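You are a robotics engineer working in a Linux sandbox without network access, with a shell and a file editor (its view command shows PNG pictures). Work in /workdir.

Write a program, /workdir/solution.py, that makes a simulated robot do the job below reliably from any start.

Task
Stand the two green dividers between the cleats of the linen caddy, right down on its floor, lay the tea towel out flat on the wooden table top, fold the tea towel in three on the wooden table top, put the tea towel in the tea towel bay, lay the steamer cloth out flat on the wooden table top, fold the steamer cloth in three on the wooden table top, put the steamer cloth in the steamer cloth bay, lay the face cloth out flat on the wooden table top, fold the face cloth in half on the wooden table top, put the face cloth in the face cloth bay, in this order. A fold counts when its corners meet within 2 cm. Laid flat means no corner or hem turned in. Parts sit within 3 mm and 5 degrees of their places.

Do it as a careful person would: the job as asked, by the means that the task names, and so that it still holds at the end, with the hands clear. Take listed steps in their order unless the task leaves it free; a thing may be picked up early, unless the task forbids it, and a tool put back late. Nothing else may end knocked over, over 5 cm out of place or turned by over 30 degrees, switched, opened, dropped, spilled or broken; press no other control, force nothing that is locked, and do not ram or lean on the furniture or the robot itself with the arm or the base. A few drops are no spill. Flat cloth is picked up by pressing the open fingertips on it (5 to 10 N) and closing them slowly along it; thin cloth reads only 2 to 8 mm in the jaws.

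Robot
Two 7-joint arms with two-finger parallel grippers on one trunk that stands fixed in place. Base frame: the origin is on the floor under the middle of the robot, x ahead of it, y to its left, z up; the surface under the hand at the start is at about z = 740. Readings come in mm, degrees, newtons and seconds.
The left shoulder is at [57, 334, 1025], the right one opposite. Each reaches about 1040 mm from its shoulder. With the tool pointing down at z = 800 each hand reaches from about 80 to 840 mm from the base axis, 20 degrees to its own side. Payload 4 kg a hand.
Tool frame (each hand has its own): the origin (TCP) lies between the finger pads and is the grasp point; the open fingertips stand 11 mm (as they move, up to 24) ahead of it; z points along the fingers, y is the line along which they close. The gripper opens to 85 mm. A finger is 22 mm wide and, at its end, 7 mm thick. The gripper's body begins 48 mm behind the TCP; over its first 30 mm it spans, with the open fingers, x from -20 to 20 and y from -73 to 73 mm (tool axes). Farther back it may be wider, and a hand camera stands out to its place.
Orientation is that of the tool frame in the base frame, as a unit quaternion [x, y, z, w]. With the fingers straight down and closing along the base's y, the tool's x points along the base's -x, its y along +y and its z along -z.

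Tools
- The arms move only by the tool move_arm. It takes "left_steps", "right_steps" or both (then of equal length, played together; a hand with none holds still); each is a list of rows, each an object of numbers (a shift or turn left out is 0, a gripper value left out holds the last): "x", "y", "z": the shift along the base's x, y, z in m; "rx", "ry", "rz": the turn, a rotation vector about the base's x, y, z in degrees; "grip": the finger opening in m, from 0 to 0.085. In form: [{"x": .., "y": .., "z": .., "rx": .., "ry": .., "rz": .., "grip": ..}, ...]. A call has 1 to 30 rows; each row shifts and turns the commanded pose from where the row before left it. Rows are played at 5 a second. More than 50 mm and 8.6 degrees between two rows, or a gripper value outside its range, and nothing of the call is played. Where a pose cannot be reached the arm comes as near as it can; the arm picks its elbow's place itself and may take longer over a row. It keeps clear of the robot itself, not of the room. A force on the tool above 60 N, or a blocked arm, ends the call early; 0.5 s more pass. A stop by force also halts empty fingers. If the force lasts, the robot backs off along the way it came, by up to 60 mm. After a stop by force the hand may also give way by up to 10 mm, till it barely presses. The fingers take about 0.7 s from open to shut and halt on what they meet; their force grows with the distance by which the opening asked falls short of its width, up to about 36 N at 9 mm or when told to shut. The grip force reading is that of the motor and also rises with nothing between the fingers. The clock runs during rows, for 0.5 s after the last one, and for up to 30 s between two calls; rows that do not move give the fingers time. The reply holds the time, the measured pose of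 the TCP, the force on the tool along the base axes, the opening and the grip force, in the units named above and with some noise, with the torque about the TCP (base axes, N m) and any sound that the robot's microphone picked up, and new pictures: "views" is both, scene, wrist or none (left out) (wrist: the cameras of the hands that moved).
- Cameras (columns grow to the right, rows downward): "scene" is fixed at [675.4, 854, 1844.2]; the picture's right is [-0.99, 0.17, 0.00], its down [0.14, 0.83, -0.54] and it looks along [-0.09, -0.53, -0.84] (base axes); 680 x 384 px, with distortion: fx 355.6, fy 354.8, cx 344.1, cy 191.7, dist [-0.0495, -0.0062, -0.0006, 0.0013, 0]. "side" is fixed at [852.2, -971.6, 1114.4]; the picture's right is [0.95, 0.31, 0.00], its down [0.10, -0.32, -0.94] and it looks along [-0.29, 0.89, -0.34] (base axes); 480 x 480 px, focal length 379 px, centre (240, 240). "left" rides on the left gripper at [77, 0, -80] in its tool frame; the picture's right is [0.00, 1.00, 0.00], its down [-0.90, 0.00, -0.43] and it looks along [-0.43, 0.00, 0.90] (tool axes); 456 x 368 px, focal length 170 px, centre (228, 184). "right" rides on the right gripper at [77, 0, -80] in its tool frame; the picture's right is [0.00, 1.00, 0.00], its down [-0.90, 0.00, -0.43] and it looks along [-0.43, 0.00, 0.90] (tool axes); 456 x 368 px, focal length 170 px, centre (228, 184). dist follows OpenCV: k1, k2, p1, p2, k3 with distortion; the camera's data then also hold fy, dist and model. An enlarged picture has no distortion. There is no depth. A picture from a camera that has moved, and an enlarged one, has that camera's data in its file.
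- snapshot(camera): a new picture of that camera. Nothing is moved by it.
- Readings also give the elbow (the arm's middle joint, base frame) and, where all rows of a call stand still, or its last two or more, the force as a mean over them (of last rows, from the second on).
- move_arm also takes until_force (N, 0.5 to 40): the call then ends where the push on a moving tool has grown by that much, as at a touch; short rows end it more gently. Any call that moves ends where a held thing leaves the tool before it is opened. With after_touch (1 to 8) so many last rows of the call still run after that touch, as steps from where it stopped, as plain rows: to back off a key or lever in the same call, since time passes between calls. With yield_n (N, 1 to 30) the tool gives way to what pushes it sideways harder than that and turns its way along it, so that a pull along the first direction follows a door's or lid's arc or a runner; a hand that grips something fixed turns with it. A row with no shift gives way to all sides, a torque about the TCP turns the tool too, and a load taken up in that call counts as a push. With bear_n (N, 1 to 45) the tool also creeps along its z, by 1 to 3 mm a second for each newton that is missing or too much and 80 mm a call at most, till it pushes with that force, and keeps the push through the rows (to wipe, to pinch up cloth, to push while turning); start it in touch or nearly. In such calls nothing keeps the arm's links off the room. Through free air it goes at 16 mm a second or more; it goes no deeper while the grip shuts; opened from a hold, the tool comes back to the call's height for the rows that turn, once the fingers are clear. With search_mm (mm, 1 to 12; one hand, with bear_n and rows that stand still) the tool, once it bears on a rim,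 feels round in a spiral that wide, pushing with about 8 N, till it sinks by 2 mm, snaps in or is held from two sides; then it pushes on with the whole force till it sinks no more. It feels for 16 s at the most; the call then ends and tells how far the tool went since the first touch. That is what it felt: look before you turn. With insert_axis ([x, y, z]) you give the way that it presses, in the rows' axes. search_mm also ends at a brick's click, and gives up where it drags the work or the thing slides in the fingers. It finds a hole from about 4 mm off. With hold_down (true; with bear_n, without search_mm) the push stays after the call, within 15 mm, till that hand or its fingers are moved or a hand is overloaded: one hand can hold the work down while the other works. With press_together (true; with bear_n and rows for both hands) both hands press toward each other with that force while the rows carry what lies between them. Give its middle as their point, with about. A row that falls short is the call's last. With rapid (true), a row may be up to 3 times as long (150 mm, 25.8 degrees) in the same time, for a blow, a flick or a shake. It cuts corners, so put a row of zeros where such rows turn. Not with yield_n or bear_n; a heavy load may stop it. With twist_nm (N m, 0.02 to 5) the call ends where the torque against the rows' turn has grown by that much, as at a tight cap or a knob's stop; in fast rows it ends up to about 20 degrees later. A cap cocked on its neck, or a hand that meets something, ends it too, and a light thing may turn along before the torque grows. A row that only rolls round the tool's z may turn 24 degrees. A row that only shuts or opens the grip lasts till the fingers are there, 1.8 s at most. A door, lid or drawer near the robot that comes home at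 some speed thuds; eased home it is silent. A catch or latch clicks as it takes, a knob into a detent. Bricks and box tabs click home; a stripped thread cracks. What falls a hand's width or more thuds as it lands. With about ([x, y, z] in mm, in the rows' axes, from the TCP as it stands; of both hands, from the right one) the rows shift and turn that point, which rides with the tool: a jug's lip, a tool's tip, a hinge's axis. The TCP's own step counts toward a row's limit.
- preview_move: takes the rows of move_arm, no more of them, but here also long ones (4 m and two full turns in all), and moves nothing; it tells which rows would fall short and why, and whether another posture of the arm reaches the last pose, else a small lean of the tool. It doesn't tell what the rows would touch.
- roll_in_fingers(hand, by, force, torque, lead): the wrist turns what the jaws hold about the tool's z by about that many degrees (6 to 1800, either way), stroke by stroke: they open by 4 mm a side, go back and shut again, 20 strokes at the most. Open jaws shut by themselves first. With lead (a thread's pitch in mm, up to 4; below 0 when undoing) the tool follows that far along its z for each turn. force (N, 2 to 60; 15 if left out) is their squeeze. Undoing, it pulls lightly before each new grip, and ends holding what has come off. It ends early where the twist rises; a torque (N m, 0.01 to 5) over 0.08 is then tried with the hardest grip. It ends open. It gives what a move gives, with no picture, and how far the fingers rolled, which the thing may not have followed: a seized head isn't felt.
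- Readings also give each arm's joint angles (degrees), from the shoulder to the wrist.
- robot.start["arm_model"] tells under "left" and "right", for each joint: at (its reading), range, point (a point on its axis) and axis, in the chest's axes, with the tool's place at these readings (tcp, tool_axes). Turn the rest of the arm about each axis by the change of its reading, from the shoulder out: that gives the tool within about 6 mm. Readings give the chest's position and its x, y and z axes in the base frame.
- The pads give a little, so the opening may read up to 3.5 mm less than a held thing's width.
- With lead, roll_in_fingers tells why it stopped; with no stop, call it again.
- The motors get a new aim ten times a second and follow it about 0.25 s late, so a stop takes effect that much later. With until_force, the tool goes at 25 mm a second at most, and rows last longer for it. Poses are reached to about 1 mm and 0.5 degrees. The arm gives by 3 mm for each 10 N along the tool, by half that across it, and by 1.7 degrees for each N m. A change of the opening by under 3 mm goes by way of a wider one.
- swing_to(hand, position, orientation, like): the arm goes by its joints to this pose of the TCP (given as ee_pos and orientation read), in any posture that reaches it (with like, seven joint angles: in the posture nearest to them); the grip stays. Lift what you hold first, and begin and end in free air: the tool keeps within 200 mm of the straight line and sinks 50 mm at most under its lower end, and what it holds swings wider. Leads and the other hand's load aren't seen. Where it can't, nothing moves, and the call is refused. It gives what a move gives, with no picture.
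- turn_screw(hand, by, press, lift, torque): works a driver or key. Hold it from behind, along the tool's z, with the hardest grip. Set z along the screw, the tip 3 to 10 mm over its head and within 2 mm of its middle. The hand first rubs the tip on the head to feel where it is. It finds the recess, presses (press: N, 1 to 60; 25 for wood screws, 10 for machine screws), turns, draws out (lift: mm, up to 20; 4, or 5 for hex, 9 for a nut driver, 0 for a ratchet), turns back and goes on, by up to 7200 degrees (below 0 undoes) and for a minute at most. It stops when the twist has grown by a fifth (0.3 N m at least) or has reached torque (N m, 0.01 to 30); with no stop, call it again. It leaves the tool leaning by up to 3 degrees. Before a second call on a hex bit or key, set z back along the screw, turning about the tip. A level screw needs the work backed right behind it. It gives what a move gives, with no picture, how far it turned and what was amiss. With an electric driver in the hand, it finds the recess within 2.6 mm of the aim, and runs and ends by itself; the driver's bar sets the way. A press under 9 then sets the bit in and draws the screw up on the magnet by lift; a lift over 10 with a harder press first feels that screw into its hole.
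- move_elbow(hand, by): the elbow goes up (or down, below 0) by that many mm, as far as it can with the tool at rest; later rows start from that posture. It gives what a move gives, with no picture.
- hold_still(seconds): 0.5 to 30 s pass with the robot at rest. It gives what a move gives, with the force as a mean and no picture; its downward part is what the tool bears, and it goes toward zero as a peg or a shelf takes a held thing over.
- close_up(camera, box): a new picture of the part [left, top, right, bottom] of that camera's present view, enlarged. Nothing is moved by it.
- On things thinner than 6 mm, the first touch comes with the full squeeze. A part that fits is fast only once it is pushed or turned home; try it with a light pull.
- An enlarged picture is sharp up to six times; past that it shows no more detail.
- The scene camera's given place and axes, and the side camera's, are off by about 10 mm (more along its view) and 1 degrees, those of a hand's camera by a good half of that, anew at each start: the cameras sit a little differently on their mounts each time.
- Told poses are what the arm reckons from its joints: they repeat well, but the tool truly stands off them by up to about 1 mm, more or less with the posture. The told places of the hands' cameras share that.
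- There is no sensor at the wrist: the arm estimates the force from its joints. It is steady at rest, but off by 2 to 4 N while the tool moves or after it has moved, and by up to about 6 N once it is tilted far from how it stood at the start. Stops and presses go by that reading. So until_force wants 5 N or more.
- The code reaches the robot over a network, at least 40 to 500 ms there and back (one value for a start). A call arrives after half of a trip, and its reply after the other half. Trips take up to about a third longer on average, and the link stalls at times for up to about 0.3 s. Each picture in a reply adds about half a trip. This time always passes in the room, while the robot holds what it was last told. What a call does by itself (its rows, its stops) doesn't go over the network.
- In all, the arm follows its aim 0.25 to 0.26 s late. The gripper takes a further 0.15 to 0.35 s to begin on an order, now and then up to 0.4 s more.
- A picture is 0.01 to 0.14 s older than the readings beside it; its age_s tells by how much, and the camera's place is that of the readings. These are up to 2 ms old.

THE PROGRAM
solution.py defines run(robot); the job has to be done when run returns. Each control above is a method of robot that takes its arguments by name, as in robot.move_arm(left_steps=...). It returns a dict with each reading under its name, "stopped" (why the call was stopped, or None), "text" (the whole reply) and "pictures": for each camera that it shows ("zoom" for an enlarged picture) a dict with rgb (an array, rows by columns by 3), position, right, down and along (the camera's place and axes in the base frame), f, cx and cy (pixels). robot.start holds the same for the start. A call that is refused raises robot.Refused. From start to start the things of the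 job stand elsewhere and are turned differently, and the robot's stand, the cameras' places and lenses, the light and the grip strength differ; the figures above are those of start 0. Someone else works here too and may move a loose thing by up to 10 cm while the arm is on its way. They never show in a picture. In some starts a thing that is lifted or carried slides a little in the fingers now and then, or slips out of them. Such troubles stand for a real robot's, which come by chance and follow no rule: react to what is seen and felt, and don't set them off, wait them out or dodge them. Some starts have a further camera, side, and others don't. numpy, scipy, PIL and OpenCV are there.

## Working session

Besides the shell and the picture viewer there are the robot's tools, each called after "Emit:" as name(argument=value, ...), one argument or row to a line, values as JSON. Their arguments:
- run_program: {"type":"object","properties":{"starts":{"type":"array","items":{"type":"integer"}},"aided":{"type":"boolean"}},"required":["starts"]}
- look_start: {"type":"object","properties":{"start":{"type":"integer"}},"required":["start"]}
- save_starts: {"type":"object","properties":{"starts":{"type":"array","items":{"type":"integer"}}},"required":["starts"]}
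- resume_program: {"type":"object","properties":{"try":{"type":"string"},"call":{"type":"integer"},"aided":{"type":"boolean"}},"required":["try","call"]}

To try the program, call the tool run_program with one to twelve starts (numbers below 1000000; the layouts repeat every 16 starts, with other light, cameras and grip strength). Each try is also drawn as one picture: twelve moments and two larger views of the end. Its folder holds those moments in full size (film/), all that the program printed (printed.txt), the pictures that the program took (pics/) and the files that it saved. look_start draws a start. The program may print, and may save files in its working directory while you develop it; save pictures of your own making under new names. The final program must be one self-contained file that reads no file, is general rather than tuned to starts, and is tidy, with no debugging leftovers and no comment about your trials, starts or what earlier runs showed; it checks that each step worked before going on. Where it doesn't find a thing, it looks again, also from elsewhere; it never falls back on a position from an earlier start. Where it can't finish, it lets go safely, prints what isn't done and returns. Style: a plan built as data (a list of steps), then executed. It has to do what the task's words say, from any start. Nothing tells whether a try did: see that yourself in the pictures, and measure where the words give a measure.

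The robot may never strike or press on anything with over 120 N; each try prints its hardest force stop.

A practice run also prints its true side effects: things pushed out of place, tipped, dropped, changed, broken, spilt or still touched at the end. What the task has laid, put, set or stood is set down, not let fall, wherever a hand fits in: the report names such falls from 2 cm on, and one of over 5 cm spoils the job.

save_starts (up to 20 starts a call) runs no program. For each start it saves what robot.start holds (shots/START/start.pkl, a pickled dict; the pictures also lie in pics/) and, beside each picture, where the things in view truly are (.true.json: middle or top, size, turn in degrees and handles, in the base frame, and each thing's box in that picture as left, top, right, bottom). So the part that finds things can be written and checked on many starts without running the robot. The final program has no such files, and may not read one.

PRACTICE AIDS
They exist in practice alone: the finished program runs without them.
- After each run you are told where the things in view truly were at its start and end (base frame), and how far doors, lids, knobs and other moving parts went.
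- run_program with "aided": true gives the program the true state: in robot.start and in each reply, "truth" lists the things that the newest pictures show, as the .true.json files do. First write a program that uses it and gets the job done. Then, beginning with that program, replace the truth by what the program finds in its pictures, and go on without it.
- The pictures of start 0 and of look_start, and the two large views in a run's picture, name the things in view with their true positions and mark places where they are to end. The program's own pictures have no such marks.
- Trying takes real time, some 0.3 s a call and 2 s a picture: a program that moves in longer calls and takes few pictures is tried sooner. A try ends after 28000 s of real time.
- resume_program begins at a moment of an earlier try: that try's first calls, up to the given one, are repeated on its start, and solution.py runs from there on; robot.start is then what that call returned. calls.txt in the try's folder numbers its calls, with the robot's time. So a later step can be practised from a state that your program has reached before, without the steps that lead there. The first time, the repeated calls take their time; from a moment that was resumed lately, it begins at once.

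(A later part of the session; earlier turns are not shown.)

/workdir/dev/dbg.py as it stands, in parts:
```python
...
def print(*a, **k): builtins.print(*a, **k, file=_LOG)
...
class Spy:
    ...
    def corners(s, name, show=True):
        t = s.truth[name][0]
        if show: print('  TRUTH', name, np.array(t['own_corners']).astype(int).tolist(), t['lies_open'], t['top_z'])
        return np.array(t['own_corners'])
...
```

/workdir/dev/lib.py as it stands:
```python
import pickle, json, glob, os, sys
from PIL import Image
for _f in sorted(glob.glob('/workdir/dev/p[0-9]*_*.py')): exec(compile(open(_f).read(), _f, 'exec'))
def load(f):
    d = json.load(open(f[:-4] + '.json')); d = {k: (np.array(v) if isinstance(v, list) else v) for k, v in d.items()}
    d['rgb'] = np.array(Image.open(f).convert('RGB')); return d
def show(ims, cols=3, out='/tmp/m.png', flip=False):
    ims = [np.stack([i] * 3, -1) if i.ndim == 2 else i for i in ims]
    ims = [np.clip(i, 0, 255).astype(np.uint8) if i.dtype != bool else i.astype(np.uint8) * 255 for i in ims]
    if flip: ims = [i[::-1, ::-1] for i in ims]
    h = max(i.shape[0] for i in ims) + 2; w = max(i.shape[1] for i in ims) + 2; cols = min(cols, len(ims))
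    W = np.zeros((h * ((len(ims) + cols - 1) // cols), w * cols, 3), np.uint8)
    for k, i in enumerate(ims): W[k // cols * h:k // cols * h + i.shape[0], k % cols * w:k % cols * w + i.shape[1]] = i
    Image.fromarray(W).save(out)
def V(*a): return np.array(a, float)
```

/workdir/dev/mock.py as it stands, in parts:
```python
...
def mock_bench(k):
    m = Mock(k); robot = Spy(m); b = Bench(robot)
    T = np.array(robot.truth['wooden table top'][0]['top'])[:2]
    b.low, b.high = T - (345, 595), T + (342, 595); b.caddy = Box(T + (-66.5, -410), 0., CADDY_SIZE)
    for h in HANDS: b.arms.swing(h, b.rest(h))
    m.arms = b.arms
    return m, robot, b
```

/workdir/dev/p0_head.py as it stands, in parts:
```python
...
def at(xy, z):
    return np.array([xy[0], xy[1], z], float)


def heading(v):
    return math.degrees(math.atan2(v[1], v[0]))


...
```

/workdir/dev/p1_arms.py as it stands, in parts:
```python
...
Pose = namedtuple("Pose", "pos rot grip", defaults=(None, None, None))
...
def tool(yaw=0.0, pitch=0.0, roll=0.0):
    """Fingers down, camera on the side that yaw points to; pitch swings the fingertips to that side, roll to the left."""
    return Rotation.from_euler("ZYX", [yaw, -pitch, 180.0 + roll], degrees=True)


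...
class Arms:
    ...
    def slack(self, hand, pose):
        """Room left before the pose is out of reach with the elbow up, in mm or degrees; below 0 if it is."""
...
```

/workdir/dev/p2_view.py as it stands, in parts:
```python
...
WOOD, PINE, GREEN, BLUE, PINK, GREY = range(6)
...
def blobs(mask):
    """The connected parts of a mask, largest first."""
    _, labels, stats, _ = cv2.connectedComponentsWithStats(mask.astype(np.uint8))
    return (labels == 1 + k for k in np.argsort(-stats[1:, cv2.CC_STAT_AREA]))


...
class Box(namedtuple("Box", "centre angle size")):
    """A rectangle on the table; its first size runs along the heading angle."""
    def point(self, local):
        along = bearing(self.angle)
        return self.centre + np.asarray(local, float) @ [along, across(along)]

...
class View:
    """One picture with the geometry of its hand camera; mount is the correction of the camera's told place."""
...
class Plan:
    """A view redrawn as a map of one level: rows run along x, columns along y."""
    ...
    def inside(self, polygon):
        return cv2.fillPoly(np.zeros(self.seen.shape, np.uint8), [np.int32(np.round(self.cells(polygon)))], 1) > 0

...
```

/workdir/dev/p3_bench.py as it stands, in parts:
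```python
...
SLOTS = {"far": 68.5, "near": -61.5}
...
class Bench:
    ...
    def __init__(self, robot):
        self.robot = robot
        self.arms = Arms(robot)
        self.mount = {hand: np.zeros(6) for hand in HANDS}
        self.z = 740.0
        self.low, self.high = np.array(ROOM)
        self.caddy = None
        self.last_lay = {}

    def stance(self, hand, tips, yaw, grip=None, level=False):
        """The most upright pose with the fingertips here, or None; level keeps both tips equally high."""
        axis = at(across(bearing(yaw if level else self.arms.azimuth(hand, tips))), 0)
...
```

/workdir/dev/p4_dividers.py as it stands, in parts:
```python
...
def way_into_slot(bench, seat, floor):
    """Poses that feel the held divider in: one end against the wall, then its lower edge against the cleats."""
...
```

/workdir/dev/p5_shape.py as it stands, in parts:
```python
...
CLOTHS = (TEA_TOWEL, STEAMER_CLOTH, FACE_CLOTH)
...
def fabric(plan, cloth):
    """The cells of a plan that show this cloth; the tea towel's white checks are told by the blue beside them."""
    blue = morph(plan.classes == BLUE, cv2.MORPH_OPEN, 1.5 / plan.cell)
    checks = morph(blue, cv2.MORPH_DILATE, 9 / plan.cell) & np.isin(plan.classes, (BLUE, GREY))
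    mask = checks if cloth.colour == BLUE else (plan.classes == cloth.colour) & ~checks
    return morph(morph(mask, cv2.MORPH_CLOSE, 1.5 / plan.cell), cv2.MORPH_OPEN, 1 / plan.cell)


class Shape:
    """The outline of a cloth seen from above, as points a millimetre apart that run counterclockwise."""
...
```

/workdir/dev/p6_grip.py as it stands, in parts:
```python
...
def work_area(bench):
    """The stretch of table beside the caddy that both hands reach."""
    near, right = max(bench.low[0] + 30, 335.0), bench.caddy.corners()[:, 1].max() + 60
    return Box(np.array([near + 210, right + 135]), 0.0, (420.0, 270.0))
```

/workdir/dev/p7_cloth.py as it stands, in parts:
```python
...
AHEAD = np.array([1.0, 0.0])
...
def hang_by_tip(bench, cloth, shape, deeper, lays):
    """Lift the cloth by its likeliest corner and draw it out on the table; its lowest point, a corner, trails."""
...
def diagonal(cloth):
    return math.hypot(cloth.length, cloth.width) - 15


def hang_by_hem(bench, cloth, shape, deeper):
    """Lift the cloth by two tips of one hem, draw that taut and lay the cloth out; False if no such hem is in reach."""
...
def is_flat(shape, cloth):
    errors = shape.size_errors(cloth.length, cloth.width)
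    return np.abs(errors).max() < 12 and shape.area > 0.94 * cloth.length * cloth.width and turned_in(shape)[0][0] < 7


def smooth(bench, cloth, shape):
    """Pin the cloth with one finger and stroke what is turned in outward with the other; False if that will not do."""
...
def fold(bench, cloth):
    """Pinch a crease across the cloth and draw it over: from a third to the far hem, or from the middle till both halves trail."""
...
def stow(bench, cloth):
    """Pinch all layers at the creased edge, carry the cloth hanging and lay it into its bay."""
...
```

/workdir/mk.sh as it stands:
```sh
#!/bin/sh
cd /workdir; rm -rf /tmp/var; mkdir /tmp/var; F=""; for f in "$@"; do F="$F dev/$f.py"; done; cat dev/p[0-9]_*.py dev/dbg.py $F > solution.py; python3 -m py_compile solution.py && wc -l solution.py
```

```bash
cd /workdir; python3 - <<'EOF'
import re
s=open('dev/p3_bench.py').read()
s=s.replace("""        self.last_lay = {}
""","""        self.last_lay = {}
        self.place = self.crease = None
        self.tries = itertools.repeat(0)
""")
open('dev/p3_bench.py','w').write(s)
EOF
cat > /tmp/d1.py <<'EOF'
exec(open('/workdir/dev/lib.py').read())
os.chdir('/tmp')
exec(open('/workdir/dev/dbg.py').read()); exec(open('/workdir/dev/mock.py').read())
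import traceback
def shapes(f):
    D = pickle.load(open('/workdir/runs/006_start%s/looks.pkl'%f,'rb'))
    for k,(tag,name,pic,mount,t,low,high,cc,z) in enumerate(D):
        cl=[c for c in CLOTHS if c.name==name][0]
        m=np.array(t['corners'])[:,:2]; m=(m.min(0)+m.max(0))/2
        v=View(pic,mount); v.clear_part=lambda: np.ones(pic['rgb'].shape[:2],np.uint8)
        p=Plan(v,m-230,m+230,z+cl.thickness,0.8); s=Shape(p,next(blobs(fabric(p,cl))))
        yield k,cl,s,t
has_moved=lambda *a: False
for f in (3,8,7,1,0,2):
    for k,cl,s,t in shapes(f):
        if k>6: break
        m,robot,b=mock_bench(f); t0=time.time()
        o=s.outline; A=0.5*np.sum(o[:,0]*np.roll(o[:,1],-1)-o[:,1]*np.roll(o[:,0],-1))
        area=work_area(b); res=[]
        find_cloth=lambda *a: s
        for name,fn in (('flat',lambda: is_flat(s,cl)),('hem',lambda: hang_by_hem(b,cl,s,0)),('tip',lambda: hang_by_tip(b,cl,s,0,[(0, area.point((diagonal(cl) + 15 - area.size[0] / 2, 0)), AHEAD, diagonal(cl))])),('smooth',lambda: smooth(b,cl,s)),('fold',lambda: fold(b,cl))):
            t0=time.time()
            try: r=fn()
            except Trouble as e: r='T:'+str(e)[:40]
            except Exception: r='EXC'; builtins.print(traceback.format_exc())
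            res.append('%s=%s %.1fs'%(name,r,time.time()-t0))
        builtins.print(f,k,cl.name,'A%.0f'%(A/1000),'ntips',len(s.tips),res,'gap %.0f slack %.0f'%(m.mingap,m.minslack))
EOF
python3 /tmp/d1.py 2>&1 | tail -60
```

```text
3 0 tea towel A25 ntips 8 ['flat=False 0.0s', 'hem=False 0.0s', 'tip=None 0.5s', 'smooth=False 0.0s', 'fold=T:the tea towel no longer lies flat 0.0s'] gap 199 slack 3
3 1 tea towel A36 ntips 7 ['flat=False 0.0s', 'hem=False 0.0s', 'tip=None 0.3s', 'smooth=False 0.0s', 'fold=T:the tea towel no longer lies flat 0.0s'] gap 154 slack 1
8 0 face cloth A22 ntips 8 ['flat=False 0.0s', 'hem=False 0.3s', 'tip=None 0.8s', 'smooth=False 0.0s', 'fold=T:the face cloth no longer lies flat 0.0s'] gap 222 slack 18
8 1 face cloth A25 ntips 7 ['flat=False 0.0s', 'hem=False 0.3s', 'tip=None 0.4s', 'smooth=False 0.0s', 'fold=T:the face cloth no longer lies flat 0.0s'] gap 222 slack 17
8 2 face cloth A27 ntips 8 ['flat=False 0.0s', 'hem=False 0.3s', 'tip=None 0.6s', 'smooth=False 0.0s', 'fold=T:the face cloth no longer lies flat 0.0s'] gap 197 slack 18
8 3 face cloth A29 ntips 6 ['flat=False 0.0s', 'hem=False 0.0s', 'tip=None 1.0s', 'smooth=False 0.0s', 'fold=T:the face cloth no longer lies flat 0.0s'] gap 222 slack 18
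7 0 steamer cloth A17 ntips 6 ['flat=False 0.0s', 'hem=False 0.0s', 'tip=None 0.5s', 'smooth=False 0.0s', 'fold=T:the steamer cloth no longer lies flat 0.0s'] gap 196 slack 16
7 1 steamer cloth A40 ntips 5 ['flat=False 0.0s', 'hem=True 0.2s', 'tip=None 0.9s', 'smooth=False 0.0s', 'fold=T:the steamer cloth no longer lies flat 0.0s'] gap 72 slack 21
7 2 steamer cloth A24 ntips 6 ['flat=False 0.0s', 'hem=False 0.0s', 'tip=None 0.7s', 'smooth=False 0.0s', 'fold=T:the steamer cloth no longer lies flat 0.0s'] gap 183 slack 20
7 3 steamer cloth A20 ntips 9 ['flat=False 0.0s', 'hem=True 0.2s', 'tip=None 0.6s', 'smooth=False 0.0s', 'fold=T:the steamer cloth no longer lies flat 0.0s'] gap 33 slack 21
1 0 steamer cloth A17 ntips 6 ['flat=False 0.0s', 'hem=False 0.0s', 'tip=None 0.3s', 'smooth=False 0.0s', 'fold=T:the steamer cloth no longer lies flat 0.0s'] gap 196 slack 16
1 1 steamer cloth A43 ntips 5 ['flat=False 0.0s', 'hem=True 0.2s', 'tip=None 0.5s', 'smooth=False 0.0s', 'fold=T:the steamer cloth no longer lies flat 0.0s'] gap 69 slack 7
1 2 steamer cloth A62 ntips 4 ['flat=False 0.0s', 'hem=True 0.5s', 'tip=None 0.5s', 'smooth=True 0.1s', 'fold=T:the steamer cloth no longer lies flat 0.0s'] gap 55 slack -12
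1 3 steamer cloth A62 ntips 4 ['flat=False 0.0s', 'hem=True 0.3s', 'tip=None 0.2s', 'smooth=False 0.0s', 'fold=T:the steamer cloth no longer lies flat 0.0s'] gap 52 slack -5
1 4 steamer cloth A62 ntips 4 ['flat=False 0.0s', 'hem=True 0.3s', 'tip=None 0.6s', 'smooth=False 0.0s', 'fold=T:the steamer cloth no longer lies flat 0.0s'] gap 53 slack -21
1 5 steamer cloth A62 ntips 4 ['flat=False 0.0s', 'hem=True 0.3s', 'tip=None 0.2s', 'smooth=False 0.0s', 'fold=T:the steamer cloth no longer lies flat 0.0s'] gap 47 slack -8
1 6 steamer cloth A38 ntips 4 ['flat=False 0.0s', 'hem=False 0.4s', 'tip=None 0.3s', 'smooth=False 0.0s', 'fold=T:the steamer cloth no longer lies flat 0.0s'] gap 95 slack 21
Traceback (most recent call last):
  File "/tmp/d1.py", line 15, in <module>
    for k,cl,s,t in shapes(f):
                    ~~~~~~^^^
  File "/tmp/d1.py", line 6, in shapes
    D = pickle.load(open('/workdir/runs/006_start%s/looks.pkl'%f,'rb'))
                    ~~~~^^^^^^^^^^^^^^^^^^^^^^^^^^^^^^^^^^^^^^^^^^^^^^
FileNotFoundError: [Errno 2] No such file or directory: '/workdir/runs/006_start0/looks.pkl'
```

```bash
cd /workdir; cat > /tmp/d2.py <<'EOF'
exec(open('/workdir/dev/lib.py').read())
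os.chdir('/tmp')
exec(open('/workdir/dev/dbg.py').read()); exec(open('/workdir/dev/mock.py').read())
import traceback
has_moved=lambda *a: False
def synth(b,box,cl):
    p=Plan.__new__(Plan); p.low=box.centre-260; p.z=742; p.cell=1.0; p.seen=np.ones((520,520),bool); p.rgb=np.zeros((520,520,3),np.uint8)
    m=p.inside(box.corners()); p.__dict__['classes']=np.where(m,cl.colour,WOOD)
    return Shape(p,m)
for f in (0,1,2,3,5,8,11,14):
    for cl in CLOTHS:
        m,robot,b=mock_bench(f); area=work_area(b); res=[]
        b.search_caddy=lambda marks: b.caddy
        s=synth(b,Box(area.point((cl.length/2+10-210,0)),0.,(cl.length,cl.width)),cl)
        find_cloth=lambda *a: s
        t0=time.time()
        try:
            fold(b,cl); res.append('fold way %s %.1f'%(np.round(b.crease),time.time()-t0)); t0=time.time()
            s=synth(b,Box(b.place,heading(b.crease),(cl.length/cl.layers,cl.width)),cl)
            stow(b,cl); res.append('stow %.1f'%(time.time()-t0))
        except Trouble as e: res.append('T:'+str(e)[:60])
        except Exception: builtins.print(traceback.format_exc())
        builtins.print(f,cl.name,np.round(b.low),res,'gap %.0f slack %.0f'%(m.mingap,m.minslack))
m,robot,b=mock_bench(0)
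floor=at(b.caddy.point((SLOTS['far'],0)),746); seat=Pose(floor+(0,0,48),tool(90))
for p in way_into_slot(b,seat,floor):
    R=p.rot*seat.rot.inv(); pts=[p.pos+R.apply(floor+V(a,c,0)-seat.pos)-floor for a,c in ((-6,-149),(6,-149),(-6,149),(6,149))]
    builtins.print(np.round(pts,1).tolist(), round(b.arms.slack('right',p)))
EOF
python3 /tmp/d2.py 2>&1 | tail -60
```

```text
0 tea towel [ 306. -445.] ['fold way [-1.  0.] 0.1', 'stow 0.1'] gap 20 slack 9
0 steamer cloth [ 306. -445.] ['fold way [-1.  0.] 0.2', 'stow 0.1'] gap 14 slack -5
0 face cloth [ 306. -445.] ['fold way [-1.  0.] 0.2', 'stow 0.1'] gap 20 slack 3
1 tea towel [ 256. -295.] ['fold way [-1.  0.] 0.1', 'stow 0.1'] gap 20 slack -15
1 steamer cloth [ 256. -295.] ['fold way [-1.  0.] 0.2', 'stow 0.1'] gap 15 slack 28
1 face cloth [ 256. -295.] ['fold way [-1.  0.] 0.3', 'stow 0.1'] gap 20 slack 3
2 tea towel [ 206. -345.] ['fold way [-1.  0.] 0.1', 'T:the folded tea towel lies out of reach'] gap 25 slack 20
2 steamer cloth [ 206. -345.] ['fold way [-1.  0.] 0.2', 'stow 0.1'] gap 15 slack 20
2 face cloth [ 206. -345.] ['fold way [-1.  0.] 0.2', 'stow 0.1'] gap 20 slack 3
3 tea towel [ 306. -445.] ['fold way [-1.  0.] 0.1', 'stow 0.1'] gap 20 slack 8
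3 steamer cloth [ 306. -445.] ['fold way [-1.  0.] 0.2', 'stow 0.1'] gap 14 slack -3
3 face cloth [ 306. -445.] ['fold way [-1.  0.] 0.2', 'stow 0.1'] gap 20 slack 3
5 tea towel [ 256. -395.] ['fold way [-1.  0.] 0.1', 'stow 0.1'] gap 20 slack 7
5 steamer cloth [ 256. -395.] ['fold way [-1.  0.] 0.2', 'stow 0.1'] gap 15 slack 12
5 face cloth [ 256. -395.] ['fold way [-1.  0.] 0.2', 'stow 0.1'] gap 20 slack 0
8 tea towel [ 306. -445.] ['fold way [-1.  0.] 0.1', 'stow 0.1'] gap 20 slack 8
8 steamer cloth [ 306. -445.] ['fold way [-1.  0.] 0.2', 'stow 0.1'] gap 14 slack -3
8 face cloth [ 306. -445.] ['fold way [-1.  0.] 0.2', 'stow 0.1'] gap 20 slack 6
11 tea towel [ 206. -345.] ['fold way [-1.  0.] 0.1', 'stow 0.1'] gap 17 slack 4
11 steamer cloth [ 206. -345.] ['fold way [-1.  0.] 0.2', 'stow 0.1'] gap 15 slack 21
11 face cloth [ 206. -345.] ['fold way [-1.  0.] 0.2', 'stow 0.1'] gap 20 slack 1
14 tea towel [ 306. -445.] ['fold way [-1.  0.] 0.1', 'stow 0.1'] gap 20 slack 8
14 steamer cloth [ 306. -445.] ['fold way [-1.  0.] 0.2', 'stow 0.1'] gap 14 slack -2
14 face cloth [ 306. -445.] ['fold way [-1.  0.] 0.2', 'stow 0.1'] gap 20 slack 6
[[-6.0, -152.9, 56.7], [6.0, -152.9, 56.7], [-6.0, 144.9, 45.3], [6.0, 144.9, 45.3]] 45
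[[-6.0, -152.9, 44.7], [6.0, -152.9, 44.7], [-6.0, 144.9, 33.3], [6.0, 144.9, 33.3]] 47
[[-6.0, -145.9, 44.7], [6.0, -145.9, 44.7], [-6.0, 151.9, 33.3], [6.0, 151.9, 33.3]] 46
[[-6.0, -146.9, 44.7], [6.0, -146.9, 44.7], [-6.0, 150.9, 33.3], [6.0, 150.9, 33.3]] 47
[[-6.0, -147.0, 37.0], [6.0, -147.0, 37.0], [-6.0, 151.0, 37.0], [6.0, 151.0, 37.0]] 47
[[-6.0, -147.0, 29.0], [6.0, -147.0, 29.0], [-6.0, 151.0, 29.0], [6.0, 151.0, 29.0]] 48
[[-2.5, -147.0, 27.0], [8.8, -147.0, 31.1], [-2.5, 151.0, 27.0], [8.8, 151.0, 31.1]] 74
[[-2.5, -147.0, 18.0], [8.8, -147.0, 22.1], [-2.5, 151.0, 18.0], [8.8, 151.0, 22.1]] 74
[[-8.0, -147.0, 18.0], [3.3, -147.0, 22.1], [-8.0, 151.0, 18.0], [3.3, 151.0, 22.1]] 74
[[-7.6, -147.0, 18.0], [3.7, -147.0, 22.1], [-7.6, 151.0, 18.0], [3.7, 151.0, 22.1]] 74
[[-7.8, -147.0, 18.0], [4.2, -147.0, 18.0], [-7.8, 151.0, 18.0], [4.2, 151.0, 18.0]] 50
[[-7.8, -147.0, 15.0], [4.2, -147.0, 15.0], [-7.8, 151.0, 15.0], [4.2, 151.0, 15.0]] 50
```

```bash
cd /workdir; ./mk.sh r1
```

```text
1371 solution.py
```

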